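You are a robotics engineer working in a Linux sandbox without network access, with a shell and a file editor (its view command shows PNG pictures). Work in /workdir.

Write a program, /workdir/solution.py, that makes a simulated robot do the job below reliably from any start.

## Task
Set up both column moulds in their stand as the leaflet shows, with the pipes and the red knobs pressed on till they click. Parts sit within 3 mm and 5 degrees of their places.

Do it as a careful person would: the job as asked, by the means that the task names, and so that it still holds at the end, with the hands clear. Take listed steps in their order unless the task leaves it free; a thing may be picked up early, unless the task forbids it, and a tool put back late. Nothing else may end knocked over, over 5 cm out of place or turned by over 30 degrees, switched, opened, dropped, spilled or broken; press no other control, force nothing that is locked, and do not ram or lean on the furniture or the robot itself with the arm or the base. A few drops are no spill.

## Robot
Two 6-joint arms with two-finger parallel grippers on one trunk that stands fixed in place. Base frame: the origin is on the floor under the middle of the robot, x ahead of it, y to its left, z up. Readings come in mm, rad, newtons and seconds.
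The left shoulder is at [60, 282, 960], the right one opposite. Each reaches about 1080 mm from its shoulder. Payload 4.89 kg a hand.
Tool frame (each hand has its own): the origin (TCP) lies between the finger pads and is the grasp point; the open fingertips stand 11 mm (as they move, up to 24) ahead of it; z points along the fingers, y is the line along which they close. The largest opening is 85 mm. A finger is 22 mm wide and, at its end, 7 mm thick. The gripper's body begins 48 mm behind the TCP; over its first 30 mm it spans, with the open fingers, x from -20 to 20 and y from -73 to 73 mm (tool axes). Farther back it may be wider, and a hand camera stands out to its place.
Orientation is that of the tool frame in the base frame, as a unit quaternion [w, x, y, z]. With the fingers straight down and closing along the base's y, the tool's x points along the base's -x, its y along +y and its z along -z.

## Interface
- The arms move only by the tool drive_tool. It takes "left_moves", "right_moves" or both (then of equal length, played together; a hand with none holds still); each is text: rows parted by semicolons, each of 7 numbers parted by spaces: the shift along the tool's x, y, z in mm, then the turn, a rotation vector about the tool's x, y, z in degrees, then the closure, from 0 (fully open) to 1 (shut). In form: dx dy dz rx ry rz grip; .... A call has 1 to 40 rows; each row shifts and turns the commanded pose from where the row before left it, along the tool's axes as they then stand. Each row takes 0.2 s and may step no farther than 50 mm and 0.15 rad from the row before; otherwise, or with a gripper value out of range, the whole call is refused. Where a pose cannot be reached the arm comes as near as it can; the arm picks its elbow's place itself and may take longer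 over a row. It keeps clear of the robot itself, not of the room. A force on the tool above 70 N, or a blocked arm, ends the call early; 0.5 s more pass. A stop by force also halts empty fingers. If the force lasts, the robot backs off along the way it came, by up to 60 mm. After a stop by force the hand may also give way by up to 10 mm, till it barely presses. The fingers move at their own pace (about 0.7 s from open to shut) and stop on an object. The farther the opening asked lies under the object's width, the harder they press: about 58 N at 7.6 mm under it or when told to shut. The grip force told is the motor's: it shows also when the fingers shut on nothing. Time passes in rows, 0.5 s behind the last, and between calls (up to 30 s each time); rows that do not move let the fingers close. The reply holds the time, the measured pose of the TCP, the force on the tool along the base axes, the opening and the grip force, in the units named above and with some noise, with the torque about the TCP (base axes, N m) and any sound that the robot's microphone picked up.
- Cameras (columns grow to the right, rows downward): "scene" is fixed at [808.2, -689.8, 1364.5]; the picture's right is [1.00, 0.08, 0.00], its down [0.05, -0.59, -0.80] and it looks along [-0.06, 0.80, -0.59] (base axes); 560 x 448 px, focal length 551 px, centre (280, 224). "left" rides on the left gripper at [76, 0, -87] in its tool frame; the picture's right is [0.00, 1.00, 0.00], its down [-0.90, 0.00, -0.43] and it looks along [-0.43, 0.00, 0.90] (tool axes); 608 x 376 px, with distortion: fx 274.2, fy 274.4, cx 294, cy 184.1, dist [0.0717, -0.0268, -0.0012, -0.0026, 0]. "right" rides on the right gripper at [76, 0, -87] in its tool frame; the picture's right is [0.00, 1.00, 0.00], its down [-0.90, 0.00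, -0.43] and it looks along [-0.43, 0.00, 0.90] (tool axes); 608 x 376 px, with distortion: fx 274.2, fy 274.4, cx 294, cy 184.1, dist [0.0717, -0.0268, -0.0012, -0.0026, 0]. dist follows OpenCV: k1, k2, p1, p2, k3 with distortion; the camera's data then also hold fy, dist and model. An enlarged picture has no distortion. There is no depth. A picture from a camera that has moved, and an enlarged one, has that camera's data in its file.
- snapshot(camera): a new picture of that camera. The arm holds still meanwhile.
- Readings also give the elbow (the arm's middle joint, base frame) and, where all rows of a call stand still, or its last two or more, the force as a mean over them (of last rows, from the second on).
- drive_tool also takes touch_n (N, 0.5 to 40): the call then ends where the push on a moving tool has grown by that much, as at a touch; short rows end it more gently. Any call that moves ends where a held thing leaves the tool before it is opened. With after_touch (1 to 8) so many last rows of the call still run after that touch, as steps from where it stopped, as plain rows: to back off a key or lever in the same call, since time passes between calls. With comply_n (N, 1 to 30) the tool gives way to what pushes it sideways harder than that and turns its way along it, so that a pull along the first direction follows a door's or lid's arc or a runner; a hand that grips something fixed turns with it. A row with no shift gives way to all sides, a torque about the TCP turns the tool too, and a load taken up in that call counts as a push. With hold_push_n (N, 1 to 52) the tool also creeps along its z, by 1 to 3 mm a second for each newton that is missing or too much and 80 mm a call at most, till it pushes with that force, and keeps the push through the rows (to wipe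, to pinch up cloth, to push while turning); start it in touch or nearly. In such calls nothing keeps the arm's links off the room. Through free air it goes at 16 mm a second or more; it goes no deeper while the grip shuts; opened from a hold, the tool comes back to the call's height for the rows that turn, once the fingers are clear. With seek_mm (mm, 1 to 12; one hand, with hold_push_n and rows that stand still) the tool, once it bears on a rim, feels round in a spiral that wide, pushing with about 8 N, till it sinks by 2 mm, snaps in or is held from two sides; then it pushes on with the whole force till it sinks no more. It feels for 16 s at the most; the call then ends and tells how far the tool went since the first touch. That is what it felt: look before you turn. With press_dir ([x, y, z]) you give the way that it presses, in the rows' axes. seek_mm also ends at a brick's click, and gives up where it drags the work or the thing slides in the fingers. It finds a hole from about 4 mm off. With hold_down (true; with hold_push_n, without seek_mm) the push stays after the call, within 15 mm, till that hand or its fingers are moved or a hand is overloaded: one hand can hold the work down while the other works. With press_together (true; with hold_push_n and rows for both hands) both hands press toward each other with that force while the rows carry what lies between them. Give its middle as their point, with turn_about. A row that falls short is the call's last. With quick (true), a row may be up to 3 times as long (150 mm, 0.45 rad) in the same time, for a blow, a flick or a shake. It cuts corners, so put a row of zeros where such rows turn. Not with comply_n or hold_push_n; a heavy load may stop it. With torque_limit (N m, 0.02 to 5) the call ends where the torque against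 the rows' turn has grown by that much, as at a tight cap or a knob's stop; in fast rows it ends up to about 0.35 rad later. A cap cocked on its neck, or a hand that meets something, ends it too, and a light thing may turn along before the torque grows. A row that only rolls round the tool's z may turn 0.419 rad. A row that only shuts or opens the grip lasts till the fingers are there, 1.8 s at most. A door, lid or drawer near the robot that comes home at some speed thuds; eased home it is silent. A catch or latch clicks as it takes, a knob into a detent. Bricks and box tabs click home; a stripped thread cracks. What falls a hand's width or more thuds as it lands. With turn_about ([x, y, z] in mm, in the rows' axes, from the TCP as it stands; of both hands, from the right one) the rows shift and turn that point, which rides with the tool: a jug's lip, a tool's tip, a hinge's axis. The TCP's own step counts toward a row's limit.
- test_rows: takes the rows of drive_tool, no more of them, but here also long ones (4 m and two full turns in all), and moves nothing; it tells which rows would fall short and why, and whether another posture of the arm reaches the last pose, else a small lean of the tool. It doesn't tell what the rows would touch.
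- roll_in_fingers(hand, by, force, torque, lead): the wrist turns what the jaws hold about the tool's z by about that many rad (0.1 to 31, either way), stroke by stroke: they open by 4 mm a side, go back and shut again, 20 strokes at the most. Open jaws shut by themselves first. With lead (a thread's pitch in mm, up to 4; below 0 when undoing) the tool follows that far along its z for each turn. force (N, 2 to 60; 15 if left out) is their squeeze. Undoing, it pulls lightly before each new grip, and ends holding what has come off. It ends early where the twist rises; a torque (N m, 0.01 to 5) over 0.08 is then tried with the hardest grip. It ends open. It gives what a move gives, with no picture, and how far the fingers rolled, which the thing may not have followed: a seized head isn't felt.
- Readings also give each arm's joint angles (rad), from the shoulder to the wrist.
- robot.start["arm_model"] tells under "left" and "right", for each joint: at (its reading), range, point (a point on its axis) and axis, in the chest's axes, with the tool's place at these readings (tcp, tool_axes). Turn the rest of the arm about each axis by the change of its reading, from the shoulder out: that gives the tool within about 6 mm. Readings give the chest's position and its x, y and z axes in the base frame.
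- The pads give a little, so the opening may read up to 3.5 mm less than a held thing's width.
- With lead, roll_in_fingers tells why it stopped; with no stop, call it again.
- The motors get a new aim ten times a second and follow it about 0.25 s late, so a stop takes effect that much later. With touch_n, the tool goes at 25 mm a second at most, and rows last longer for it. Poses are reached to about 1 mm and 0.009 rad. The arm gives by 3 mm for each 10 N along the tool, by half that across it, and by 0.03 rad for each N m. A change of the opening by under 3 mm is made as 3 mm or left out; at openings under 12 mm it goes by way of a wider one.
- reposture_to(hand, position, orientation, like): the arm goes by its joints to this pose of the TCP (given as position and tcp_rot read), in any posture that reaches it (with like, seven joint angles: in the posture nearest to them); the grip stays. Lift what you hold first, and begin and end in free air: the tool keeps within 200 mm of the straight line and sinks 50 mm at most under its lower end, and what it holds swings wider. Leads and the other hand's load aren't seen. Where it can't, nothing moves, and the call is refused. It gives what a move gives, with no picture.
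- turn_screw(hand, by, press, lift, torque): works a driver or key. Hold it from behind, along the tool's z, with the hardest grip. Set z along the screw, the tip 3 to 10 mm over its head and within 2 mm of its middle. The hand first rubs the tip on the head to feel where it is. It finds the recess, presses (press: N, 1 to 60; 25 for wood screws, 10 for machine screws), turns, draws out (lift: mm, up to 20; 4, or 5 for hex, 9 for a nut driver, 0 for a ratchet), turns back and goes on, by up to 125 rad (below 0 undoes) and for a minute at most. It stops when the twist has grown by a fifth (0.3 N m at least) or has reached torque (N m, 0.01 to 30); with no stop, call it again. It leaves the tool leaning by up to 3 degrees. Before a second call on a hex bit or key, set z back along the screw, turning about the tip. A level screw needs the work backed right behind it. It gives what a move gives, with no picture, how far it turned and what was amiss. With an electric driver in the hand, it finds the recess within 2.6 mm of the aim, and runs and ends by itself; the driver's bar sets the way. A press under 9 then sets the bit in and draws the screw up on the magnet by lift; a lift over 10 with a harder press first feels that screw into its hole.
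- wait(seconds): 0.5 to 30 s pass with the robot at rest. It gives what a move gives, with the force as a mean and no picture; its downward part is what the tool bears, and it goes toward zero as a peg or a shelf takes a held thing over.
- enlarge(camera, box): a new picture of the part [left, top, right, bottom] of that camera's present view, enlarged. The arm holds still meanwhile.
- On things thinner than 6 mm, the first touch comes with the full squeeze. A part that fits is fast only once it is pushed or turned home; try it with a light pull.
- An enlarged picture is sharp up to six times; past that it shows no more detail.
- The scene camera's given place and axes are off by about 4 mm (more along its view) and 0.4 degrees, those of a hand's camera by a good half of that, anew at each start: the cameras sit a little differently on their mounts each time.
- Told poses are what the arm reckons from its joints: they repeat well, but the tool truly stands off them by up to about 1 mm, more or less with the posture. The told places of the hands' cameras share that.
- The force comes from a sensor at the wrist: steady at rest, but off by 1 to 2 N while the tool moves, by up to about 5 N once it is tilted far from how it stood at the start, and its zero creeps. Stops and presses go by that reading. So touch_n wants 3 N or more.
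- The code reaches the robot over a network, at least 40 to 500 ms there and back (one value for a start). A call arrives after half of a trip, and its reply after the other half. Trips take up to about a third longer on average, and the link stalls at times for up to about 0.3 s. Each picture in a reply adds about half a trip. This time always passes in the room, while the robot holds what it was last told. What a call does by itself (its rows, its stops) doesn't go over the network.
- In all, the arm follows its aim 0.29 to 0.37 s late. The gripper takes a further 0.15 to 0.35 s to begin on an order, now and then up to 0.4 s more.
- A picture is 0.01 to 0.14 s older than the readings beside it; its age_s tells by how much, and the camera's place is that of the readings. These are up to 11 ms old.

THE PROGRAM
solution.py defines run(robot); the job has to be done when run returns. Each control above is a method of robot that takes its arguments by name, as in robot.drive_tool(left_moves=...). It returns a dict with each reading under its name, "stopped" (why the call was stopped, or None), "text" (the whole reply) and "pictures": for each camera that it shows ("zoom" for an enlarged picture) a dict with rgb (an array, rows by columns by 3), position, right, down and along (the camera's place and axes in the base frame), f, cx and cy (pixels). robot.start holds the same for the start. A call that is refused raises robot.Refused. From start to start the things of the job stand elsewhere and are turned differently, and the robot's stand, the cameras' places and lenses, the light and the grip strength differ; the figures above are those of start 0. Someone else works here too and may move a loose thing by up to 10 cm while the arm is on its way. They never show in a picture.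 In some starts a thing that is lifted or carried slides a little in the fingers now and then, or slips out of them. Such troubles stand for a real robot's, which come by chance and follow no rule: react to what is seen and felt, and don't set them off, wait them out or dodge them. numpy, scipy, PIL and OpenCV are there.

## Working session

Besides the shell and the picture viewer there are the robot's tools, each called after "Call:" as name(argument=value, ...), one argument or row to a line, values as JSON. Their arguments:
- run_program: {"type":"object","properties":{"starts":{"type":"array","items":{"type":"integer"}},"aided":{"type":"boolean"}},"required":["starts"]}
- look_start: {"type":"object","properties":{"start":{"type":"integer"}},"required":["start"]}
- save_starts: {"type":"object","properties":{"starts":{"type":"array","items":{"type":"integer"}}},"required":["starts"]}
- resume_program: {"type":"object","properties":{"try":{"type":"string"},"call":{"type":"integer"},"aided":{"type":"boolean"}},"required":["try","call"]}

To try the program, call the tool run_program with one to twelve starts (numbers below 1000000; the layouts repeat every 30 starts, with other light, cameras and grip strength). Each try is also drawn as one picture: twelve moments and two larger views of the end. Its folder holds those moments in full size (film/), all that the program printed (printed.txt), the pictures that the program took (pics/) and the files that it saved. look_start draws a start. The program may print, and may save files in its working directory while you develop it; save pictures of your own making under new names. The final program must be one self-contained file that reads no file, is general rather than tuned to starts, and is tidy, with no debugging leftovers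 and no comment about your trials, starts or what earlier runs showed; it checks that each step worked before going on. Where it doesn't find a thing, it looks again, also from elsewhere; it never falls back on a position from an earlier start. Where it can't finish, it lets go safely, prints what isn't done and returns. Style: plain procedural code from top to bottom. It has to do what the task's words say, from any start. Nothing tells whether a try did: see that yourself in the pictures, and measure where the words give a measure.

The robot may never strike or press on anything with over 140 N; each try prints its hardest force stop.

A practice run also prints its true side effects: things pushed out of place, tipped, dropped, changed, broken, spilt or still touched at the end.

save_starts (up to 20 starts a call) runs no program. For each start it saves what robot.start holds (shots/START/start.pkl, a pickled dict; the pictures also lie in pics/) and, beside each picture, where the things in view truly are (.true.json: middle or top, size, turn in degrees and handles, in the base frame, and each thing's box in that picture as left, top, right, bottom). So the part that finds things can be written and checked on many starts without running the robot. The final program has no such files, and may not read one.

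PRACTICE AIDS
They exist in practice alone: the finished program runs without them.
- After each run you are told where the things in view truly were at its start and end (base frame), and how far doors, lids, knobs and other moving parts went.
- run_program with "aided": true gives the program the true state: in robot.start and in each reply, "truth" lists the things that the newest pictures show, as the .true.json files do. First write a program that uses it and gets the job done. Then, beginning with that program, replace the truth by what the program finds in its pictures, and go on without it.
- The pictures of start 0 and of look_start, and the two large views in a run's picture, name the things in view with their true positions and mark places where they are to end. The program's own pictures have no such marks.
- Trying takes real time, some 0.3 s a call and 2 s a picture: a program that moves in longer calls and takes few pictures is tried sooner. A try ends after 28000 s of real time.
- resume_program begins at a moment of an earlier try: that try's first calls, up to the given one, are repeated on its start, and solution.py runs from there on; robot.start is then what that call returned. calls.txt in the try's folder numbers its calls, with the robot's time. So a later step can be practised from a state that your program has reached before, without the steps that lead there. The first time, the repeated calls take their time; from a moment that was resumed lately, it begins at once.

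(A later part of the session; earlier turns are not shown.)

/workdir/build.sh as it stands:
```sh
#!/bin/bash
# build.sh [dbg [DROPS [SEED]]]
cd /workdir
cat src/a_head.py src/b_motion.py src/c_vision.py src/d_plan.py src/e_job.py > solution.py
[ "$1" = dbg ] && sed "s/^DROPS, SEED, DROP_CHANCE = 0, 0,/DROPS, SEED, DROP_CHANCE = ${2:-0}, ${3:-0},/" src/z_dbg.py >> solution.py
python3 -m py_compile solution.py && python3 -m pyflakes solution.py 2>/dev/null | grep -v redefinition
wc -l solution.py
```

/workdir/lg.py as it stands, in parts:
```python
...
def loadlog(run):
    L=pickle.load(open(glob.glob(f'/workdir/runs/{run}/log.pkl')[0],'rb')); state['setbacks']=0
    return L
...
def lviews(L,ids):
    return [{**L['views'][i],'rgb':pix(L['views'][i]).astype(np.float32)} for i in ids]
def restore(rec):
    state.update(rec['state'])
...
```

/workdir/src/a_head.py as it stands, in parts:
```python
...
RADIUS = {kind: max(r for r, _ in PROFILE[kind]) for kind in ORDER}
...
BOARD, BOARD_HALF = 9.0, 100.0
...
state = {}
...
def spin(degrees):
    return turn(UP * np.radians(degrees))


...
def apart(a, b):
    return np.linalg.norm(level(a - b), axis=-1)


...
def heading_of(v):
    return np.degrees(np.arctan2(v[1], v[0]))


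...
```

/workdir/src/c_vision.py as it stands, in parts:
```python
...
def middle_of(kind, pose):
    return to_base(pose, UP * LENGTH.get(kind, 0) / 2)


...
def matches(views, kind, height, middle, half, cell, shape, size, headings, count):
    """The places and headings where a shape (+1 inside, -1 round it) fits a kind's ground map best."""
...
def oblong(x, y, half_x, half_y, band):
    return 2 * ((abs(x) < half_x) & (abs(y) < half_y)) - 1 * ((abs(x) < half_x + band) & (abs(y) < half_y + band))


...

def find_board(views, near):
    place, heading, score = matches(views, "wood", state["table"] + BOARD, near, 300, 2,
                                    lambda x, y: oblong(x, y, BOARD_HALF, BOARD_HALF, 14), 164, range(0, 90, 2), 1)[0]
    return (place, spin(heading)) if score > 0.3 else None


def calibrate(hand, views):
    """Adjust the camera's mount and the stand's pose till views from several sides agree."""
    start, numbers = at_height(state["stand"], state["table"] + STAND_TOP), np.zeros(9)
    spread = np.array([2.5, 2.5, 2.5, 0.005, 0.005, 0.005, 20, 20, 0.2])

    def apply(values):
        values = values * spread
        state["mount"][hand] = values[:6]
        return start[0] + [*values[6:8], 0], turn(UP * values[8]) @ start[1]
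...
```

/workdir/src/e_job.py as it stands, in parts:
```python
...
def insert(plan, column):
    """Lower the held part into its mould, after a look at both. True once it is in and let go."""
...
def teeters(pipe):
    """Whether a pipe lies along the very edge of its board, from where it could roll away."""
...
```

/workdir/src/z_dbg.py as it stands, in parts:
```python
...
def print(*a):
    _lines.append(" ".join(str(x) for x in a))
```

```bash
cd /workdir; cat src/d_plan.py
```

```text
# ---------------------------------------------------------------- what stands where

def hole(column):
    return to_base(state["stand"], [(column - 0.5) * HOLE_APART, 0, 0])


def seat(kind, column):
    return hole(column) + SEAT[kind] * UP, np.eye(3)


def fitted(kind, column):
    """A part in a mould is kept in the stand's frame, since it moves with the stand."""
    return chained(state["stand"], state["fitted"][kind, column])


def fitted_parts(but=None):
    return [(kind, fitted(kind, column)) for kind, column in state["fitted"] if (kind, column) != but]


def lacking(kind):
    """The moulds that have no such part yet, the farther one first."""
    return [column for column in sorted((0, 1), key=lambda column: -hole(column)[0]) if (kind, column) not in state["fitted"]]


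def part_cloud(kind, slack=0.0):
    rings = []
    for low, high in zip(PROFILE[kind], PROFILE[kind][1:]):
        count = int(np.hypot(*np.subtract(high, low)) / 6) + 1
        for radius, height in np.linspace(low, high, count, endpoint=False):
            rings.append(circle(max(radius - slack, 0), int(radius * 1.2) + 1) + height * UP)
    return np.vstack(rings)


def sheet(corner, first, second, spacing):
    a, b = np.meshgrid(*(np.linspace(0, 1, int(np.linalg.norm(side) / spacing) + 2) for side in (first, second)))
    return corner + np.outer(a, first) + np.outer(b, second)


def obstacles(but=None, slack=0.0):
    """Points on all that the hand must not meet. With slack, loose parts are thinner and bare wood lower."""
    clouds = [state["boards"] - 2 * slack * UP] + [to_base(pose, part_cloud(kind)) for kind, pose in fitted_parts()]
    clouds += [to_base(pose, part_cloud(kind, slack)) for kind in ORDER for pose in state["loose"][kind] if pose is not but]
    if state["stand"] is not None:
        x, y = np.add(STAND_HALF, 5)
        clouds.append(to_base(state["stand"], sheet([-x, -y, -1.5], [2 * x, 0, 0], [0, 2 * y, 0], 6)))
    if state["leaflet"] is not None:
        ridge = 2 * LEAFLET_HALF[0] * (turn([0, -np.radians(LEAFLET_SLOPE), 0])[:, 0]) + 6 * UP
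        half = LEAFLET_HALF[1] + 4
        for foot in (np.array([-4.0, 0, 0]), np.array([LEAFLET_DEPTH + 4, 0, 0])):
            clouds.append(to_base(state["leaflet"], sheet(foot - [0, half, 0], ridge - foot, [0, 2 * half, 0], 10)))
    return np.vstack(clouds)


def blocked(hand, pose, width, cloud, margin, held=None):
    """Whether a tool pose is out of reach, or the arm, the hand or a held (kind, pose) would meet something."""
    arm = posture(hand, pose)
    if arm is None or abs(arm[1]) > ROLL_LIMIT:
        return True
    spheres, boxes = arm[0], gripper_boxes(width)
    ends = to_base(pose, corners(boxes))
    if ends[:2, :, 2].min() < state["table"] + 1.2 or ends[4:, :, 2].min() < state["table"] + BOARD + 6:
        return True
    body = np.vstack([ends.reshape(-1, 3), spheres[:3, :3] - np.outer(spheres[:3, 3], [1, 0, 0])])
    if ((body[:, 0] < TRUNK_FRONT) & (abs(body[:, 1]) < TRUNK_HALF_WIDTH)).any():
        return True
    for *centre, radius in spheres[spheres[:, 2] - spheres[:, 3] < cloud[:, 2].max(initial=state["table"]) + 20]:
        if centre[2] - radius < state["table"] + 20 or (((cloud - centre) ** 2).sum(1) < (radius + 12) ** 2).any():
            return True
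    near = to_local(pose, cloud[((cloud - pose[0]) ** 2).sum(1) < 260 ** 2])
    at_hand = near[(abs(near[:, 0]) < 125) & (abs(near[:, 1]) < 100) & (near[:, 2] < 45)][:, None]
    room = margin + 4.0 * (np.arange(len(boxes)) > 3)[:, None]
    if ((at_hand > boxes[:, 0] - room) & (at_hand < boxes[:, 1] + room)).all(2).any():
        return True
    if held is None:
        return False
    local = to_local(held[1], near)
    return lowest(held[0], chained(pose, held[1])) < state["table"] + BOARD + margin or any(
        ((np.hypot(local[:, 0], local[:, 1]) < radius + margin) & (abs(local[:, 2] - (low + high) / 2) < (high - low) / 2 + margin)).any()
        for radius, low, high in CORES[held[0]])


# ---------------------------------------------------------------- planning

def leg_is_free(hand, a, b, width, cloud, held):
    poses = [a] + steps_between(a, b, 16.0, 0.1)
    if any(blocked(hand, pose, width, cloud, 10.0, held) for pose in poses[1:]):
        return False
    rolls = [arm[1] for pose in poses if (arm := posture(hand, pose))]
    return np.abs(np.diff(rolls)).max(initial=0) < 90


def route(hand, start, goal, width, cloud, held=None):
    """Poses that lead to a goal: straight there, or up, across as low as is free, and down."""
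    if leg_is_free(hand, start, goal, width, cloud, held):
        return [goal]
    rolls = [arm[1] for pose in (start, goal) if (arm := posture(hand, pose))] or [0.0]
    middle = np.maximum((start[0] + goal[0]) / 2, [380, -1000, 0])
    wanted = min((fingers_down(yaw) for yaw in range(0, 360, 15)),
                 key=lambda rotation: abs((posture(hand, (middle, rotation)) or (0, 999))[1] - np.mean(rolls)))
    for height in min(start[0][2], goal[0][2]) + np.array([0, 30, 60, 90, 130, 170, 220, 280, 340]):
        up, down = (at_height(pose, max(height, pose[0][2])) for pose in (start, goal))
        for via in ([], [at_height((middle, wanted), max(up[0][2], down[0][2]))]):
            path = [up] + via + [down]
            if all(leg_is_free(hand, a, b, width, cloud, held) for a, b in zip(path, path[1:])):
                return path + [goal]
    return None


def viewpoints(hand, target, distance, asides, yaw=0.0, tilt=0.0):
    """Sets of free tool poses, side by side, that look at a target about as asked; the nearest to that first."""
    cloud, ahead = obstacles(), heading_of(target - state["shoulder"][hand] * [1, 0.3, 1])
    changes = [(abs(more_yaw) / 30 + abs(more_tilt) / 12 + farther / 40, more_yaw, more_tilt, farther)
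               for more_yaw in range(-150, 181, 30) for more_tilt in (0, 13, -13, 26, -26) for farther in (0, 50, 110, 200)]
    for _, more_yaw, more_tilt, farther in sorted(changes):
        rotation = fingers_down(ahead + yaw + more_yaw, tilt + more_tilt)
        middle = target - rotation @ ((distance + farther) * AIM + CAMERA_AT)
        poses = [(middle + aside * rotation[:, 1], rotation) for aside in asides]
        if not any(blocked(hand, pose, FULL_OPENING, cloud, 15.0) for pose in poses):
            yield poses


def grasps(kind, part):
    """Ways to grip a part across its axis, the best first; after setbacks, the order is varied."""
    axis, found = part[1][:, 2], []
    chance = RANDOM.uniform(0, max(state["setbacks"] - 1, 0), 360)
    ends = [(part[0], axis)] + [(to_base(part, LENGTH[kind] * UP), -axis)] * (kind == "pipe")
    for foot, axis in ends:
        frame = foot, spin(heading_of(axis)) @ turn([0, np.radians(angle(axis, UP)), 0])
        for slant in range(-140, 141, 5):
            for around in range(0, 360, 15):
                rotation = frame[1] @ state["turns"][around, slant]
                lean, sideways = np.degrees(np.arccos(np.clip(-rotation[2, 2], -1, 1))), abs(rotation[2, 1])
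                if lean > 56 or sideways > 0.45:
                    continue
                cost = (lean / 25) ** 2 + (slant / 25) ** 2 + 4 * sideways + 2 * max(-rotation[2, 0], 0) + chance[around]
                for rank, (height, reach) in enumerate(GRIPS[kind]):
                    pose = to_base(frame, height * UP) + (reach - tip_lead(WIDTH[kind])) * rotation[:, 2], rotation
                    for hand in HANDS:
                        outward = unit(level(foot - state["shoulder"][hand]))
                        effort = apart(foot, state["shoulder"][hand]) / 150 + 0.5 * rotation[:, 0] @ outward
                        found.append((cost + 1.5 * rank + effort, hand, pose, frame, (hand, slant, rank)))
    return sorted(found, key=lambda grasp: grasp[0])


def wide_enough(hand, kind, pose, cloud, gaps):
    """The widest opening, with one of these gaps at each pad, at which the hand is free in a pose; or None."""
    if not blocked(hand, pose, WIDTH[kind], cloud, 2.0):
        for gap in gaps:
            if not blocked(hand, pose, WIDTH[kind] + 2 * gap, cloud, 2.0):
                return WIDTH[kind] + 2 * gap
    return None


def placing(hand, kind, held, goal, cloud, hover):
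    """The tool's pose and opening for letting a held part go at a goal, turned about the vertical as suits."""
    options = []
    for yaw in range(0, 360, 15):
        part = moved(kind, goal, np.array([0, 0, 0, 0, 0, np.radians(yaw)]))
        pose = chained(part, inverse(held))
        if arm := posture(hand, pose):
            options.append((abs(arm[1]) / 90 + 3 * sideways_share(hand, pose), yaw, pose))
    for gaps in ([9.0], [6.0, 4.0]):
        for _, _, pose in sorted(options, key=lambda option: option[:2]):
            width = wide_enough(hand, kind, pose, cloud, gaps)
            if width and not blocked(hand, shifted(pose, hover * UP), width, cloud, 4.0):
                yield pose, width


def sideways_share(hand, pose):
    """Near 1 where the fingers point across the arm's plane, which is where the wrist locks."""
    return float(pose[1][:, 2] @ np.cross(UP, unit(level(pose[0] - state["shoulder"][hand])))) ** 2


def hover_height(kind):
    """How far over its seat a held part waits, so that the camera sees past it to where it goes."""
    return {"cup": 110.0, "pipe": 60.0, "rod": 160.0, "lid": 150.0, "knob": 62.0}[kind]


def free_spots(kind):
    """Places on the bare mat where a part can be put down, the roomiest and handiest first."""
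    spots, chosen = state["mat"], []
    room = cKDTree(level(obstacles())).query(level(spots))[0]
    cost = 0.12 * apart(spots, 0.6 * state["stand"][0] + [160, 0, 0]) - np.minimum(room, 130) + np.maximum(330 - spots[:, 0], 0)
    for index in np.argsort(cost):
        if room[index] > max(RADIUS[kind], LENGTH[kind] / 2) + 25 and all(apart(spots[index], spot) > 90 for spot in chosen):
            chosen.append(spots[index])
    return chosen[:6]


def resting_goals(kind):
    """Sets of poses in which a part can be put down to be gripped anew: upright, lying, upside down."""
    spots, sets = free_spots(kind), []
    for tilt in {"rod": (0, 97), "pipe": (0, 90)}.get(kind, (0, 90, 180)):
        rotation = turn([0, np.radians(tilt), 0])
        goals = [(level(spot - rotation[:, 2] * LENGTH[kind] / 2), rotation) for spot in spots]
        sets.append([at_height(goal, state["table"] + 2 - lowest(kind, goal)) for goal in goals])
    return sets if spots else []


def can_be_raised(kind, part, cloud):
    """Whether a hand could come at a lying part from the side of its top, so as to stand it up."""
    pose = to_base(part, LENGTH[kind] * UP) + 30 * UP, fingers_down(heading_of(part[1][:, 2]), 45)
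    return not all(blocked(hand, pose, FULL_OPENING, cloud, 12.0) for hand in HANDS)


def put_plans(hand, kind, held, goals, hover, cloud):
    """Ways to put a held part at one of some goals with the tool level from side to side and not too slanted."""
    for goal in goals:
        lying = abs(goal[1][2, 2]) < 0.9
        for roll in range(0, 360, 15):
            rolled = goal[0], goal[1] @ spin(roll)
            rotation = rolled[1] @ held[1].T
            if abs(rotation[2, 1]) < 0.14 and -rotation[2, 2] > 0.5:
                for pose, width in placing(hand, kind, held, rolled, cloud, hover):
                    if not lying or can_be_raised(kind, chained(pose, held), cloud):
                        yield pose, width
                if not lying:
                    break


def plans(kind, part, goals, hover, slack):
    """Ways to take a part and bring it to one of some goals, the best first."""
    cloud, puts, own = obstacles(part, slack), {}, part_cloud(kind)
    for cost, hand, pose, frame, hold in grasps(kind, part):
        held = relative(pose, frame)
        if puts.get(hold, True) is None or not (width := wide_enough(hand, kind, pose, cloud, (9.0, 6.0, 4.0))):
            continue
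        if any(blocked(hand, shifted(pose, -back * pose[1][:, 2]), width, cloud, 2.0) for back in (15, 30, APPROACH)):
            continue
        if hold not in puts:
            palm, points = gripper_boxes(WIDTH[kind])[8:], to_base(held, own)[:, None]
            fouls = ((points > palm[:, 0] - 5) & (points < palm[:, 1] + 5)).all(2).any()
            puts[hold] = None if fouls else next(put_plans(hand, kind, held, goals, hover, cloud), None)
        if puts[hold]:
            yield {"cost": cost, "hand": hand, "kind": kind, "part": part, "grasp": pose, "width": width, "held": held,
                   "put": puts[hold][0], "release": puts[hold][1], "hover": hover}
```

```bash
cd /workdir; cat src/e_job.py
```

```text
# ---------------------------------------------------------------- going and looking

def travel(hand, goal, held=None, but=None):
    path = route(hand, state["aim"][hand], goal, opening(hand), obstacles(but), held)
    return path is not None and reaches(hand, path) and drive(hand, path, 26.0 if held else 42.0) is None


def parking(hand):
    return np.array([420.0, SIDE[hand] * 520, PARK_HEIGHT]), fingers_down()


def park(hand):
    if np.linalg.norm(tool(hand)[0] - parking(hand)[0]) > 30 and not travel(hand, parking(hand)):
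        rise(hand, PARK_HEIGHT)
        drive(hand, [parking(hand)])


def hands_for(point):
    return sorted(HANDS, key=lambda hand: apart(point, state["shoulder"][hand]))


def views_of(hands, target, distance, asides, radii, yaw=0.0, tilt=0.0, pans=(0,)):
    """Enlarged views of a target, so many mm wide round it, from places side by side."""
    for hand in hands:
        for poses, _ in zip(viewpoints(hand, target, distance, asides, yaw, tilt), range(6)):
            park(OTHER[hand])
            set_opening(hand, FULL_OPENING)
            views = []
            for pose in sorted(poses, key=lambda pose: apart(pose[0], tool(hand)[0])):
                if not travel(hand, pose):
                    break
                views += [look(hand, target + pan * pose[1][:, 1], radius) for radius in radii for pan in pans]
            else:
                return views
    return []


def remember(kind, found, views):
    """Put newly seen parts on the map, in place of those that are no longer where they were."""
    old = [pose for pose in state["loose"][kind] if not any(overlapping(kind, pose, new) for new in found)]
    old.sort(key=lambda pose: sum(in_sight(view, middle_of(kind, pose)[None])[0] for view in views))
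    state["loose"][kind] = (found + old)[:2 - sum(other == kind for other, _ in state["fitted"])]


def cells(views, kind, height, middle, half, cell, clearance):
    """The points of a level plane that look like a kind of surface for so many mm all round."""
    like, eyes, corner = ground_map(views, kind, height, middle, half, cell)
    inner = cv2.distanceTransform(((like > 0.5) & (eyes > 0.5)).astype(np.uint8), cv2.DIST_L2, 3) * cell > clearance
    rows, columns = np.nonzero(inner)
    return corner + cell * np.stack([columns, rows, 0 * rows], 1)


def overview(middle):
    """High views of the table round a point, from both hands."""
    views = []
    for hand in HANDS:
        own = []
        for ahead, aside in ((-80, 270), (180, 270), (180, 70), (-80, 70)):
            target = middle + [ahead, SIDE[hand] * aside, 0]
            own += views_of([hand], target, 540, [0], [205], pans=(200, -200))
        if own and hand not in state["judged"]:
            state["cast"][hand] = colour_cast(own)
            state["judged"].add(hand)
        views += own
    return views


def touch(hands, point, width, cloud):
    """Lower the fingertips gently onto a point. Returns the hand that touched something, or None."""
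    goal = point + tip_lead(width) * UP
    for hand in hands:
        poses = [(goal, fingers_down(yaw)) for yaw in range(0, 360, 15)]
        poses = [pose for pose in poses if not any(blocked(hand, shifted(pose, up * UP), width, cloud, 2.0) for up in (4, 30))]
        for pose in sorted(poses, key=lambda pose: angle(pose[1][:, 0], tool(hand)[1][:, 0]))[:4]:
            park(OTHER[hand])
            if travel(hand, shifted(pose, 40 * UP)):
                set_opening(hand, width)
                if settle(hand, shifted(pose, 16 * UP)) and drive(hand, [shifted(pose, -10 * UP)], step=1.2, touch_n=5):
                    return hand
                rise(hand, goal[2] + 50)
                return None
    return None


def feel_height():
    """Learn the table's height from a touch on the stand, between its holes."""
    if hand := touch(hands_for(state["stand"][0]), state["stand"][0], 3.0, obstacles()):
        state["stand"] = at_height(state["stand"], tool(hand)[0][2] - tip_lead(3.0))
        rise(hand, tool(hand)[0][2] + 60)
    state["table"] = state["stand"][0][2] - STAND_TOP


def get_bearings():
    """Find the stand, the leaflet and the parts, and learn how the cameras sit."""
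    scene = state["robot"].start["pictures"]["scene"]
    middle = scene["position"] + np.asarray(scene["along"]) * (NOMINAL_TABLE - scene["position"][2]) / scene["along"][2]
    views = []
    for shift in ([0, 0, 0], [200, 0, 0], [0, 250, 0], [0, -250, 0]):
        views += overview(np.clip(middle + shift, [360, -250, 0], [750, 250, 2000]))
        state["stand"] = find_stand(views, middle, 600)
        if state["stand"] is not None:
            break
    else:
        return False
    state["leaflet"] = find_leaflet(views) or find_leaflet(views + overview(state["stand"][0] + [120, 0, 0]))
    for kind in ORDER:
        remember(kind, find_parts(kind, views, state["stand"][0], 640), views)
    feel_height()
    for hand in HANDS[::-1]:
        own = [view for view in views if view["hand"] == hand]
        own += views_of([hand], state["stand"][0], 330, [-110, 110], [105])
        for yaw, tilt in ((-70, -5), (0, 25), (70, -5)):
            own += views_of([hand], state["stand"][0], 200, [0], [90], yaw, tilt)
        calibrate(hand, own)
    state["mat"] = cells(views, "mat", state["table"], state["stand"][0], 480, 10, 40)
    state["pipe board"] = find_board(views, state["loose"]["pipe"][0][0]) if state["loose"]["pipe"] else None
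    return True


def floors_near(kind, point):
    """The heights at which a part may have come to rest round a point."""
    ledges = LEDGES[kind] if apart(point, state["stand"][0]) < 220 else ()
    return [state["table"] + BOARD / 2] + [state["stand"][0][2] + ledge for ledge in ledges]


def survey(kind, target):
    """Look closely round a point, bring the map up to date, and return the parts of a kind seen there."""
    close = {"rod": 110, "pipe": 85}.get(kind, RADIUS[kind] + 25)
    views = views_of(hands_for(target), target, 340, [-90, 90], [135, close])
    wanted = []
    if views:
        for other in ORDER[ORDER.index(kind):]:
            found = find_parts(other, views, target, 220, floors_near(kind, target) if other == kind else None)
            remember(other, found, views)
            wanted += [pose for pose in found if other == kind and any(pose is known for known in state["loose"][kind])]
        state["boards"] = cells(views, "wood", state["table"] + BOARD, target, 110, 4, 0) - 1.0 * UP
    return wanted


def examine(kind, part):
    """A part's pose as close views show it now, or None if it is not near where the map has it."""
    for _ in range(3):
        target = middle_of(kind, part)
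        found = survey(kind, target)
        if not found:
            return None
        part = min(found, key=lambda pose: apart(middle_of(kind, pose), target))
        if np.linalg.norm(middle_of(kind, part) - target) < 22:
            break
    return part


def search_table(kind):
    """Look all over the table, outward from where such a part was last known, till one turns up."""
    last = middle_of(kind, state["loose"][kind][0]) if state["loose"][kind] else state["stand"][0]
    spots = [np.array([x, y, state["table"]]) for x in range(280, 1000, 200) for y in range(-520, 700, 240)]
    for spot in [state["stand"][0] + 50 * UP] + sorted(spots, key=lambda spot: apart(spot, last))[:18]:
        views = views_of(hands_for(spot), spot, 440, [-100, 100], [170], RANDOM.uniform(-45, 45))
        if views and any(examine(kind, part) for part in find_parts(kind, views, spot, 280, floors_near(kind, spot))):
            return True
    return False


def track_stand(views, covers):
    """Bring the stand's pose up to date; False if it is not near where it was."""
    pose, support = fit("stand", state["stand"], views, freedom([3, 3, 0.3], [0, 0, 1.5]), 5, covers)
    if support > 0.4:
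        state["stand"] = pose
    return support > 0.4


def refind_stand(hands):
    for distance in (440, 560):
        views = views_of(hands, state["stand"][0], distance, [-90, 90], [0.4 * distance])
        pose = find_stand(views, state["stand"][0], 220) if views else None
        if pose is not None:
            flipped = pose[1][:, 0] @ state["stand"][1][:, 0] < 0
            state["stand"] = at_height((pose[0], pose[1] @ spin(180 * flipped)), state["stand"][0][2])
            return True
    return False


def track_part(kind, column, views, covers, play):
    spread = freedom([play, play, 0.3], [0.5, 0.5, 0.1])
    pose, support = fit(kind, fitted(kind, column), views, spread, 3, fitted_parts((kind, column)) + covers)
    if support > 0.5:
        state["fitted"][kind, column] = relative(state["stand"], pose)
    return support > 0.5


def is_seated(hand, kind, column):
    """Look whether a part sits in its place in a mould, and note it on the map either way."""
    state["fitted"][kind, column] = relative(state["stand"], seat(kind, column))
    for yaw in (0, 60, -60):
        top = seat(kind, column)[0] + (LENGTH[kind] - 10) * UP
        views = views_of([hand, OTHER[hand]], top, 270, [-90, 90], [140, 55], yaw)
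        if not views or not track_stand(views[::2], fitted_parts()):
            refind_stand([hand, OTHER[hand]])
            continue
        close, covers = views[1::2], fitted_parts((kind, column))
        pose, support = fit(kind, seat(kind, column), close, freedom([2, 2, 3], [3, 3, 0.1]), 6, covers)
        off = middle_of(kind, pose) - middle_of(kind, seat(kind, column))
        if kind in ("cup", "lid") and turned_over(kind, pose, close, covers)[0] > merit(kind, pose, close, covers):
            continue
        if support > 0.4 and np.hypot(*off[:2]) < 3.5 and abs(off[2]) < 3 and angle(pose[1][:, 2], UP) < 4:
            state["fitted"][kind, column] = relative(state["stand"], pose)
            if kind == "lid":
                track_part("rod", column, close, [], 2.0)
            return True
    del state["fitted"][kind, column]
    return False


# ---------------------------------------------------------------- handling

def choose(kind, part, goals, hover, slack):
    """The best plan for a part that the arm can really follow."""
    for plan, _ in zip(plans(kind, part, goals, hover, slack), range(12)):
        hand, grasp, cloud = plan["hand"], plan["grasp"], obstacles(part, slack)
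        before = shifted(grasp, -APPROACH * grasp[1][:, 2])
        there = route(hand, state["aim"][hand], before, plan["width"], obstacles())
        onward = route(hand, grasp, shifted(plan["put"], hover * UP), WIDTH[kind], cloud, (kind, plan["held"]))
        park(OTHER[hand])
        if there and onward and reaches(hand, there + [grasp] + onward + [plan["put"]]):
            return plan
    return None


def holding(hand, kind):
    return WIDTH[kind] - min(4.5, WIDTH[kind] / 2) < opening(hand) < WIDTH[kind] + 3


def back_off(hand, width):
    """Open the fingers and lift them clear of what they held."""
    set_opening(hand, width)
    rise(hand, tool(hand)[0][2] + 70)


def pick(plan):
    hand, kind, part, grasp = plan["hand"], plan["kind"], plan["part"], plan["grasp"]
    if not travel(hand, shifted(grasp, -APPROACH * grasp[1][:, 2])):
        return False
    view = look(hand, middle_of(kind, part), RADIUS[kind] + LENGTH[kind] / 3 + 20)
    seen, support = fit(kind, part, [view], freedom([3, 3, 0.4], [0.3, 0.3, 0.3]), 6)
    shift = level(seen[0] - part[0])
    if (support < 0.5 and merit(kind, seen, [view]) < SURE[kind] - 0.1) or np.linalg.norm(shift) > 7:
        return False
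    set_opening(hand, plan["width"])
    grasp = shifted(grasp, shift)
    drive(hand, [shifted(grasp, -back * grasp[1][:, 2]) for back in (APPROACH - 5, 0)], step=2, touch_n=6)
    if np.linalg.norm(tool(hand)[0] - grasp[0]) < 3.5:
        set_opening(hand, WIDTH[kind] - 9)
        if holding(hand, kind):
            plan["held"] = relative(tool(hand), chained(grasp, plan["held"]))
            plan["held"][0][1] -= to_base(plan["held"], GRIPS[kind][0][0] * UP)[1]
            state["loose"][kind] = [pose for pose in state["loose"][kind] if pose is not part]
            return True
    back_off(hand, plan["width"])
    return False


def lose(plan):
    """Note that the part is no longer in the hand, but somewhere below it."""
    hand, kind = plan["hand"], plan["kind"]
    below = resting(kind, middle_of(kind, chained(tool(hand), plan["held"])), UP, state["table"])
    state["loose"][kind].insert(0, below)
    back_off(hand, plan["release"])
    return below


def carry(plan):
    """Bring the held part to hover over where it is to be put."""
    hand, kind = plan["hand"], plan["kind"]
    goal = shifted(plan["put"], plan["hover"] * UP)
    for _ in range(2):
        arrived = travel(hand, goal, (kind, plan["held"]))
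        if arrived or not holding(hand, kind):
            break
    return arrived and holding(hand, kind)


def measure_held(plan):
    """See how the part lies in the fingers now; it may have slid down or swung between the pads."""
    hand, kind = plan["hand"], plan["kind"]
    now, low_part = tool(hand), to_base(plan["held"], min(LENGTH[kind] / 2, 40) * UP)
    views = [look(hand, to_base(now, low_part), RADIUS[kind] + min(LENGTH[kind] / 4, 20) + 8)]
    spread = freedom([3, 1.2, 4], [0.7, 4, 0.7], now[1])
    for swings in ((0,), (12, -12, 25, -25)):
        fits = []
        for degrees in swings:
            pose = chained((now[0], now[1] @ turn([0, np.radians(degrees), 0])), plan["held"])
            for slide in range(0, min(int(LENGTH[kind] / 2), 45), 8):
                seen = fit(kind, shifted(pose, -slide * UP), views, spread * (2 if degrees else 1), 5)[0]
                fits.append((merit(kind, seen, views) - 0.03 * (slide > 0), seen))
        value, seen = max(fits, key=lambda found: found[0])
        if value > SURE[kind]:
            plan["held"] = relative(now, seen)
            return True
    return False


def upright_at(plan, foot):
    """The tool's pose in which the held part stands upright with its foot at a point."""
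    rotation = tool(plan["hand"])[1]
    rotation = swing(rotation @ plan["held"][1][:, 2], UP) @ rotation
    return foot - rotation @ plan["held"][0], rotation


def way_in(kind, column):
    """The points that a part's foot passes, from just over the opening down to a little under its seat."""
    centre = hole(column)
    for under in TAKEN_BY[kind][:1]:
        centre = to_base(fitted(under, column), LENGTH[under] * UP)
    bottom = level(centre) + seat(kind, column)[0][2] * UP
    points = [bottom + (ENTRY[kind] + 5) * UP, bottom - 3 * UP]
    if kind == "lid":
        tip = to_base(fitted("rod", column), LENGTH["rod"] * UP)
        points = [tip + 5 * UP, tip - 14 * UP] + points
    return points


def insert(plan, column):
    """Lower the held part into its mould, after a look at both. True once it is in and let go."""
    hand, kind, heard = plan["hand"], plan["kind"], state["clicks"]
    for attempt, nudge in enumerate(((0, 0), (0, 0), (1.2, 0), (-1.2, 0), (0, 1.2), (0, -1.2))):
        if not carry(plan):
            return False
        wide, close = look(hand, state["stand"][0], 120), look(hand, way_in(kind, column)[0], RADIUS[kind] + 18)
        measure_held(plan)
        covers = [(kind, chained(tool(hand), plan["held"]))]
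        seen = [track_stand([wide, close], covers + fitted_parts())]
        seen += [track_part(under, column, [close], covers, 0.8) for under in TAKEN_BY[kind]]
        if not any(seen[1:] if attempt and TAKEN_BY[kind] else seen):
            return False
        aside = level(tool(hand)[1][:, 1])
        path = [upright_at(plan, foot + nudge[0] * np.cross(aside, UP) + nudge[1] * aside) for foot in way_in(kind, column)]
        plan["put"] = shifted(path[-1], 3 * UP)
        above = [at_height(path[0], max(tool(hand)[0][2], path[0][0][2] + 8)), shifted(path[0], 8 * UP)]
        if not drive(hand, above, step=4, touch_n=6) and settle(hand, path[0]):
            drive(hand, path[1:], step=1.5, touch_n=4)
        if not holding(hand, kind):
            return False
        if state["clicks"] > heard or tool(hand)[0][2] - plan["put"][0][2] < min(ENTRY[kind] / 2, 12):
            back_off(hand, plan["release"])
            return True
        rise(hand, plan["put"][0][2] + plan["hover"])
    return False


def put_down(plan):
    """Carry the held part over its spot on the mat and set it down there. False if it didn't get there."""
    hand, kind = plan["hand"], plan["kind"]
    if not carry(plan):
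        return False
    spot = chained(plan["put"], plan["held"])
    if measure_held(plan) and spot[1][2, 2] > 0.99:
        plan["put"] = upright_at(plan, spot[0])
        drive(hand, [at_height(plan["put"], max(tool(hand)[0][2], plan["put"][0][2] + 12))], step=4, touch_n=6)
    lower(plan)
    return True


def lower(plan):
    """Lower the held part till it rests on something, and let it go."""
    hand, kind = plan["hand"], plan["kind"]
    drop = lowest(kind, chained(tool(hand), plan["held"])) - state["table"] + 8
    drive(hand, [shifted(state["aim"][hand], -drop * UP)], step=1.5, touch_n=4)
    state["loose"][kind].insert(0, chained(tool(hand), plan["held"]))
    back_off(hand, plan["release"])


def give_up(plan):
    """Get a part that could not be placed out of the hand: onto free mat, or else straight down."""
    hand, kind = plan["hand"], plan["kind"]
    puts = (put for goals in resting_goals(kind) for put in put_plans(hand, kind, plan["held"], goals, PUT_HOVER, obstacles()))
    for (plan["put"], plan["release"]), _ in zip(puts, range(6)):
        plan["hover"] = PUT_HOVER
        if put_down(plan):
            return
        if not holding(hand, kind):
            lose(plan)
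            return
    lower(plan)


def press(hand, kind, column, forces):
    """Push a part home with the fingertips on its top, harder each time, till a click is heard."""
    heard, cloud = state["clicks"], obstacles()
    top = level(way_in(kind, column)[-1]) + (seat(kind, column)[0][2] + LENGTH[kind]) * UP
    state["fitted"][kind, column] = relative(state["stand"], seat(kind, column))
    if hand := touch([hand, OTHER[hand]], top, {"cup": 49.0, "pipe": 41.0, "lid": 42.0, "knob": 3.0}[kind], cloud):
        for force in forces:
            if state["clicks"] == heard:
                stand_still(hand, 8, hold_push_n=force, hold_down=True)
        state["aim"][hand] = tool(hand)[0], state["aim"][hand][1]
        rise(hand, top[2] + 75)
    del state["fitted"][kind, column]


def next_plan(kind, column):
    """Look at a loose part of a kind and plan its way: into the mould if a grip allows it, else onto the mat."""
    for part in sorted(state["loose"][kind], key=lambda part: ease(kind, part, column)):
        part = examine(kind, part)
        if part is None:
            continue
        for slack in (0.0, 5.0):
            if plan := choose(kind, part, [seat(kind, column)], hover_height(kind), slack):
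                return plan, True
            for goals in resting_goals(kind):
                if plan := choose(kind, part, goals, PUT_HOVER, slack):
                    return plan, False
    return None, False


def ease(kind, part, column):
    return next(plans(kind, part, [seat(kind, column)], hover_height(kind), 0.0), {"cost": 99.0})["cost"]


def secure(hand, kind, column, heard):
    """Press home a part that has been put in, and see that it is seated; if not, it counts as loose again."""
    for again in (False, True):
        if kind in CLICKING and state["clicks"] == heard:
            press(hand, kind, column, PRESS_FORCES)
        elif again and kind != "rod":
            press(hand, kind, column, PRESS_FORCES[:1])
        seated, clicked = is_seated(hand, kind, column), state["clicks"] > heard
        if seated and (clicked or kind not in CLICKING):
            return
        state["fitted"].pop((kind, column), None)
    if seated or (clicked and kind in CLICKING):
        state["fitted"][kind, column] = relative(state["stand"], seat(kind, column))
        state["doubts"].append(f"the {kind} of mould {column + 1} " + ("did not click" if seated else "was not seen in place"))
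    else:
        state["loose"][kind].insert(0, seat(kind, column))


def recover(plan, column, heard):
    """After a part was dropped or would not go in: free the hand and see what is in the moulds now."""
    hand, kind = plan["hand"], plan["kind"]
    if holding(hand, kind):
        give_up(plan)
        refind_stand(hands_for(state["stand"][0]))
        if kind == "pipe" and not is_seated(hand, "cup", column):
            state["loose"]["cup"].append(seat("cup", column))
        return
    below = lose(plan)
    column = min(lacking(kind), key=lambda column: apart(below[0], hole(column)))
    if apart(below[0], hole(column)) < 90 and (state["clicks"] > heard or is_seated(hand, kind, column)):
        state["loose"][kind] = [pose for pose in state["loose"][kind] if pose is not below]
        state["fitted"].pop((kind, column), None)
        secure(hand, kind, column, heard)


def fit_one(kind, column):
    """One try at getting a part into a mould, or a step toward that."""
    plan, direct = next_plan(kind, column)
    if plan is None and not search_table(kind):
        state["setbacks"] += 3
    if plan is None or not pick(plan):
        state["setbacks"] += 1
        return
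    heard, state["setbacks"] = state["clicks"], 0
    if direct and insert(plan, column):
        secure(plan["hand"], kind, column, heard)
    elif direct or not put_down(plan):
        recover(plan, column, heard)


def teeters(pipe):
    """Whether a pipe lies along the very edge of its board, from where it could roll away."""
    if state["pipe board"] is None:
        return False
    middle, axis = to_local(state["pipe board"], middle_of("pipe", pipe)), pipe[1][:, 2] @ state["pipe board"][1]
    along_edge = (abs(abs(middle) - BOARD_HALF) < 11) & (abs(axis) < 0.6)
    return abs(axis[2]) < 0.07 and middle[2] > RADIUS["pipe"] - 6 and along_edge[:2].any()


def steady_pipes():
    """Stand a teetering pipe up on the mat before the work begins beside it."""
    for pipe in list(state["loose"]["pipe"]):
        pipe = examine("pipe", pipe)
        if pipe is not None and teeters(pipe):
            plan = next(filter(None, (choose("pipe", pipe, goals, PUT_HOVER, 0.0) for goals in resting_goals("pipe"))), None)
            if plan and pick(plan) and not put_down(plan):
                if holding(plan["hand"], "pipe"):
                    give_up(plan)
                else:
                    lose(plan)


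def build():
    """Fit the parts in the leaflet's order, till none lacks or no way is left."""
    for _ in range(60):
        kind = next((kind for kind in ORDER if lacking(kind)), None)
        if kind is None or state["setbacks"] >= 8:
            return
        fit_one(kind, lacking(kind)[0])


def let_go(hand):
    """Set down whatever a hand still holds, straight below it."""
    state["aim"][hand] = tool(hand)
    if opening(hand) > state["asked"][hand] + 2:
        drive(hand, [at_height(tool(hand), state["table"] + 25)], step=2, touch_n=4)
        back_off(hand, opening(hand) + 12)


def run(robot):
    state.update(robot=robot, reading=robot.start, clicks=0, table=NOMINAL_TABLE, stand=None, leaflet=None, fitted={},
                 loose={kind: [] for kind in ORDER}, boards=np.zeros((0, 3)), judged=set(), doubts=[], setbacks=0)
    state["turns"] = {(around, slant): fingers_down(around, slant) for around in range(0, 360, 15) for slant in range(-140, 141, 5)}
    for key in ("aim", "asked", "cast", "mount", "shoulder"):
        state[key] = {}
    for hand in HANDS:
        state["aim"][hand], state["asked"][hand] = tool(hand), FULL_OPENING
        state["cast"][hand], state["mount"][hand] = 0.0, np.zeros(6)
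        state["shoulder"][hand] = np.add(robot.start["chest position"], robot.start["arm_model"][hand]["point"][0])

    try:
        for hand in HANDS:
            rise(hand, PARK_HEIGHT)
        for hand in HANDS:
            park(hand)
        if get_bearings():
            steady_pipes()
            build()
    except robot.Refused as refusal:
        print("The robot refused a call:", refusal)
    for hand in HANDS:
        let_go(hand)
        park(hand)

    undone = [f"{kind} of mould {column + 1}" for kind in ORDER for column in (0, 1) if (kind, column) not in state["fitted"]]
    if undone:
        print("Not done:", ", ".join(undone))
    elif state["doubts"]:
        print("All parts are in, but", " and ".join(state["doubts"]))
    else:
        print("Both moulds are set up.")
```

```bash
cd /workdir; cat src/z_dbg.py; cat lg.py tr.py; ls runs | tail -20; free -m
```

```text
# ---------------------------------------------------------------- debugging (practice only)
import pickle, time, traceback, copy
DROPS, SEED, DROP_CHANCE = 0, 0, {"cup": .25, "pipe": .15, "rod": .35, "lid": .45, "knob": .6}
LOG = {"views": [], "fits": []}
_depth = [0]


def _fmt(v):
    if isinstance(v, tuple) and len(v) == 2 and isinstance(v[1], np.ndarray) and v[1].shape == (3, 3):
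        return f"<{v[0].round(1).tolist()} z{v[1][:, 2].round(2).tolist()}>".replace(", ", ",")
    if isinstance(v, np.ndarray):
        return str(v.round(1).tolist()).replace(", ", ",") if v.size < 7 else "arr"
        if "grasp" in v:
            h = v["held"]
            return f"plan({v['hand']} {v['kind']} c{v['cost']:.1f} w{v['width']} g{_fmt(v['grasp'])} held{_fmt(h)} put{_fmt(v['put'])})"
        return f"v{v['id']}" if "id" in v else "dict"
    if isinstance(v, (list, tuple)):
        return "[" + ",".join(_fmt(x) for x in v[:6]) + "]"
    if isinstance(v, (float, np.floating)):
        return f"{v:.2f}"
    return str(v)[:70]


def _trace(name, args=True):
    f = globals()[name]

    def g(*a, **k):
        t0 = time.process_time()
        _depth[0] += 1
        try:
            r = f(*a, **k)
        finally:
            _depth[0] -= 1
        shown = ",".join(_fmt(x) for x in a) if args is True else ",".join(_fmt(a[i]) for i in args)
        print(f"{state['reading']['time']:.0f} " + " " * _depth[0] + f"{name}({shown}) -> {_fmt(r)} [{time.process_time() - t0:.0f}s]")
        return r
    globals()[name] = g


_look, _fit, _drive, _note, _run, _reaches, _merit, _route = look, fit, drive, note, run, reaches, merit, route
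_quiet = [0]


def look(hand, point, radius):
    v = _look(hand, point, radius)
    v["id"] = len(LOG["views"])
    v["truth"] = _last[0].get("truth")
    LOG["views"].append({k: (cv2.imencode(".png", x.astype(np.uint8), [cv2.IMWRITE_PNG_COMPRESSION, 3])[1] if k == "rgb" else x) for k, x in v.items()})
    return v


def _snap():
    return copy.deepcopy({k: state[k] for k in ("mount", "cast", "leaflet", "table", "stand", "fitted", "loose", "shoulder", "mat", "boards", "aim", "pipe board") if k in state})


def fit(kind, pose, views, spread, reach, covers=()):
    r = _fit(kind, pose, views, spread, reach, covers)
    who = traceback.extract_stack(limit=2)[0].name
    if who not in ("best_attitude", "calibrate", "find_stand", "turned_over"):
        LOG["fits"].append(dict(who=who, kind=kind, pose=pose, views=[v["id"] for v in views], spread=spread, reach=reach, covers=covers, out=r, state=_snap()))
        m = _merit(kind, r[0], views, covers) if kind in ORDER else 0
        print(f"      #{len(LOG['fits']) - 1} {who} {kind} {_fmt(views)} at {_fmt(r[0][0])} d{_fmt(middle_of(kind, r[0]) - middle_of(kind, pose))} a{angle(r[0][1][:, 2], pose[1][:, 2]):.1f} sup {r[1]:.2f} merit {m:.2f}")
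    return r


def drive(hand, path, step=42.0, **options):
    r = _drive(hand, path, step, **options)
    if r or options.get('touch_n', 6) != 6:
        print(f"      drive {hand} {options} at {_fmt(tool(hand)[0])} off {_fmt(tool(hand)[0] - path[-1][0])} F{state['reading'][hand + '_force']} op {opening(hand)} {str(r)[:60]}")
    return r


def reaches(hand, path):
    r = _reaches(hand, path)
    if not r:
        print("      NOREACH", hand, _fmt(path[-1]), _last[0]["text"][:170].replace("\n", " "))
    return r


def route(hand, start, goal, width, cloud, held=None):
    r = _route(hand, start, goal, width, cloud, held)
    if r is None:
        print("      NOROUTE", hand, _fmt(start), _fmt(goal))
    return r


_last = [None]


def note(reply):
    _last[0] = reply
    if reply.get("stopped") and "changed" not in reply["stopped"] and "left the tool" not in reply["stopped"]:
        print("      STOP", reply["time"], reply["stopped"][:150])
    for line in reply["text"].split("\n"):
        if line.startswith("heard"):
            print("      ", reply["time"], line)
    return _note(reply)


_find_parts = find_parts


def find_parts(kind, views, middle, half, floors=None):
    r = _find_parts(kind, views, middle, half, floors)
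    LOG.setdefault("finds", []).append(dict(floors=floors, kind=kind, views=[v["id"] for v in views], middle=middle, half=half, out=r, state=_snap()))
    return r


for _n, _a in dict(find_stand=[], find_leaflet=[], calibrate=[0], get_bearings=[], survey=True, search_table=True, refind_stand=[], is_seated=True,
                   choose=[0, 3, 4], pick=[], lose=[], carry=[], measure_held=[], recover=[1], insert=[], put_down=[], give_up=[], press=True, fit_one=True, secure=[1, 2], teeters=[0], touch=[1]).items():
    _trace(_n, _a)


class _Dropper:
    """Practice: opens the fingers at a random moment of a carry."""

    def __init__(self, robot):
        self.robot, self.count, self.left = robot, None, DROPS
        self.rng = np.random.default_rng(int(abs(robot.start["left_position"][0] * 10)) + SEED)

    def __getattr__(self, name):
        return getattr(self.robot, name)

    def drive_tool(self, **k):
        key = [a for a in k if a.endswith("_moves")][0]
        if self.count is None or not key.startswith(self.hand):
            return self.robot.drive_tool(**k)
        rows = [r.split() for r in k[key].split(";")]
        if k.get("touch_n") == 4:
            self.count = None
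        if self.count is None or self.count >= len(rows) - 1:
            self.count = self.count and max(self.count - len(rows), 0)
            return self.robot.drive_tool(**k)
        shut = rows[0][-1]
        rows = rows[:self.count + 3]
        for r in rows[self.count:]:
            r[-1] = str(max(float(shut) - 0.3, 0))
        self.count = None
        self.robot.drive_tool(**{key: ";".join(" ".join(r) for r in rows)})
        self.robot.wait(seconds=0.6)
        reply = self.robot.drive_tool(**{key: "0 0 0 0 0 0 " + shut})
        reply["stopped"] = "stopped in row 0 (test hand): the held thing left the tool (injected)"
        self.left -= 1
        return reply


_pick = pick


def pick(plan):
    r = _pick(plan)
    d = state["robot"]
    if DROPS:
        d.count = None
        if r and d.left > 0 and d.rng.random() < DROP_CHANCE.get(plan["kind"], 0):
            d.count, d.hand = int(d.rng.integers(2, 40)), plan["hand"]
            print("      INJECT", d.count)
    return r


def run(robot):
    try:
        _run(_Dropper(robot) if DROPS else robot)
    finally:
        LOG["state"] = _snap()
        pickle.dump(LOG, open("log.pkl", "wb"))
        open("trace.txt", "w").write("\n".join(_lines))
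        _print(f"cpu {time.process_time():.0f}s rss {__import__('resource').getrusage(0).ru_maxrss // 1024}", _lines[-1][:200], "|", " ".join(sorted({l.split("(")[0].split()[-1] + "!" for l in _lines if ("-> False" in l and "teeters" not in l) or "lose(" in l or "put_down(" in l} | {w for l in _lines for w in ("STOP", "NOREACH", "NOROUTE") if w in l})))


_lines, _print = [], print


def print(*a):
    _lines.append(" ".join(str(x) for x in a))
# helpers for logged runs
from off import *
import pickle,glob
def loadlog(run):
    L=pickle.load(open(glob.glob(f'/workdir/runs/{run}/log.pkl')[0],'rb')); state['setbacks']=0
    return L
def pix(v): return v['rgb'] if v['rgb'].ndim==3 else cv2.imdecode(v['rgb'],1)
def lviews(L,ids):
    return [{**L['views'][i],'rgb':pix(L['views'][i]).astype(np.float32)} for i in ids]
def restore(rec):
    state.update(rec['state'])
def f1(p): return f"{p[0].round(1).tolist()} {p[1][:,2].round(2).tolist()}"
# print the fit_one blocks of a trace that hold something unusual: tr.py RUN [max blocks]
import sys,re,glob
for run in sys.argv[1].split(','):
    f=glob.glob(f'/workdir/runs/{run}/trace.txt')[0]
    L=open(f).read().split('\n'); blocks=[[]]
    for l in L:
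        blocks[-1].append(l)
        if re.match(r'\d+ (fit_one|get_bearings)',l): blocks.append([])
    n=0; print('=====',run)
    for b in blocks:
        t='\n'.join(b)
        if re.search(r'(?<!\]>\)) -> False|STOP|NOREACH|NOROUTE|lose\(|search_table|put_down|-> \[\]',t) or t.count("'touch_n': 4")>1:
            n+=1
            if n>int(sys.argv[2] if len(sys.argv)>2 else 99): break
            for l in b:
                if re.search(r'measure_held\(plan.*True|carry\(\) -> True|track_stand.*sup 0\.[6-9]|fit_one',l): continue
                l=l.replace("stopped in row ","r").replace(" hand): the force on the tool changed",") touch").replace(" hand): the held thing left the tool",") LEFT").replace("'touch_n': ","t").replace('-0.0,','0,').replace('0.0,','0,') if 0 else re.sub(r'stopped in row (\d+) \(\w+ hand\): the (force|held).*',r'r\1 \2',l).replace("'touch_n': ","t")
                l=re.sub(r'(?<![\d.])-?0\.0(?!\d)','0',l); l=re.sub(r' \[\d+s\]$','',l); l=re.sub(r' +',' ',l)
                print(l[:200])
            print('--')
018_start17
018_start19
018_start2
018_start6
019_start10
019_start17
019_start19
019_start2
019_start3
019_start6
020_start14
020_start15
020_start16
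020_start18
020_start30
020_start33
020_start35
020_start37
020_start4
020_start9
               total        used        free      shared  buff/cache   available
Mem:            3984         341        2398          13        1477        3643
Swap:              0           0           0
```

```bash
cd /workdir; python3 - <<'E'
import re
p='src/c_vision.py'; s=open(p).read()
old=s[s.index('def find_board(views, near):'):s.index('def calibrate(')]
new='''def find_board(views, near):
    """The pose of the board that lies under or right beside a point."""
    found = matches(views, "wood", state["table"] + BOARD, near, 300, 2,
                    lambda x, y: oblong(x, y, BOARD_HALF, BOARD_HALF, 14), 164, range(0, 90, 2), 40)
    return next(((place, spin(heading)) for place, heading, score in found if score > 0.3 and apart(place, near) < 150), None)


'''
s=s.replace(old,new); open(p,'w').write(s)
p='src/e_job.py'; s=open(p).read()
s=s.replace('''    state["pipe board"] = find_board(views, state["loose"]["pipe"][0][0]) if state["loose"]["pipe"] else None
''','''    pipes = [middle_of("pipe", pipe) for pipe in state["loose"]["pipe"]]
    state["pipe board"] = find_board(views, np.mean(pipes, 0)) if pipes else None
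''')
s=s.replace('''    along_edge = (abs(abs(middle) - BOARD_HALF) < 11) & (abs(axis) < 0.6)
    return abs(axis[2]) < 0.07 and middle[2] > RADIUS["pipe"] - 6 and along_edge[:2].any()
''','''    along_edge = (abs(abs(middle) - BOARD_HALF) < 11) & (abs(axis) < 0.6)
    on_board = abs(middle[:2]).max() < BOARD_HALF + 11 and middle[2] > RADIUS["pipe"] - 6
    return on_board and abs(axis[2]) < 0.07 and along_edge[:2].any()
''')
open(p,'w').write(s)
E
./build.sh dbg 4 2; cat off.py | head -30; python3 - <<'E'
import sys; sys.path.insert(0,'/workdir')
from lg import *
for run in ['020_start30','020_start4','020_start9','020_start14','020_start15','020_start16','020_start18','020_start33','020_start37']:
    L=loadlog(run); rec=L['finds'][1]; restore(rec); state['leaflet']=L['state']['leaflet']
    views=lviews(L,rec['views'])
    pipes=rec['out']
    b=find_board(views,np.mean([middle_of('pipe',p) for p in pipes],0)); state['pipe board']=b
    print(run,rec['kind'],[middle_of('pipe',p).round().tolist() for p in pipes],b and (b[0].round().tolist(),round(heading_of(b[1][:,0]))),[teeters(p) for p in pipes])
E
```

```text
1805 solution.py
# offline helpers
import sys,time,numpy as np,cv2
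from PIL import Image
import os
src=''.join(open('/workdir/src/'+f).read() for f in('a_head.py','b_motion.py','c_vision.py','d_plan.py','e_job.py') if os.path.exists('/workdir/src/'+f))
exec(compile(src,'sol','exec'),globals())
from dataset import load
sheet_=sheet
def mk(v):
    h=v['hand']; q=Rotation.from_matrix(v['tools'][h][1]).as_quat()
    state['reading']={h+'_position':v['tools'][h][0],h+'_tcp_rot':[q[3],*q[:3]],h+'_opening':v['open'][h]}
    w=make_view(h,v['pic']); w['tag']=v['tag']; return w
def reset():
    state.update(mount={h:np.zeros(6) for h in HANDS},cast={h:0. for h in HANDS},leaflet=None,table=740.)
def draw(view,items,scale=1):
    im=np.ascontiguousarray(cv2.resize(view['rgb'].astype(np.uint8),None,fx=scale,fy=scale,interpolation=cv2.INTER_CUBIC))
    for kind,pose in items:
        P=(flat_outline(kind,pose) if kind not in ORDER else part_outline(kind,pose,camera(view)[0]))[0]
        ok=in_sight(view,P)
        for p,o in zip(project(view,P)[0],ok):
            if abs(p).max()<3000: cv2.circle(im,tuple((((p+.5)*scale-.5)*16).astype(int)),int(16*.8),(0,255,0) if o else (255,0,255),-1,cv2.LINE_AA,4)
    return im
def tiles(ims,cols,f='/workdir/tmp/a.png',scale=1):
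    ims=list(ims)+[ims[0]*0]*(-len(ims)%cols)
    im=Image.fromarray(np.vstack([np.hstack(ims[i:i+cols]) for i in range(0,len(ims),cols)]))
    im.resize((int(im.width*scale),int(im.height*scale)),Image.LANCZOS).save(f)
def true_axis(t):
    return spin(t['yaw'])@turn([np.radians(t['tilt']),0,0])@UP
020_start30 pipe [[576.0, 205.0, 776.0], [644.0, 250.0, 777.0]] ([532.0, 221.0, 749.0], 50) [np.False_, np.False_]
020_start4 pipe [[411.0, 382.0, 778.0], [419.0, 305.0, 777.0]] ([381.0, 287.0, 749.0], 4) [np.True_, np.False_]
020_start9 pipe [[547.0, 229.0, 771.0]] ([453.0, 291.0, 749.0], 88) [np.False_]
020_start14 pipe [[429.0, 422.0, 781.0], [456.0, 284.0, 780.0]] ([397.0, 331.0, 749.0], 2) [np.False_, np.False_]
020_start15 pipe [[502.0, 390.0, 771.0], [474.0, 236.0, 768.0]] ([404.0, 331.0, 749.0], 76) [np.False_, np.False_]
020_start16 pipe [[421.0, 343.0, 775.0], [443.0, 439.0, 770.0]] ([356.0, 383.0, 749.0], 2) [np.False_, np.False_]
020_start18 pipe [[446.0, 320.0, 772.0]] ([390.0, 318.0, 749.0], 86) [np.False_]
020_start33 pipe [[510.0, 430.0, 777.0], [468.0, 327.0, 782.0]] ([441.0, 348.0, 749.0], 8) [np.False_, np.False_]
020_start37 pipe [[493.0, 340.0, 776.0], [409.0, 314.0, 774.0]] ([383.0, 391.0, 749.0], 14) [np.False_, np.False_]
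```

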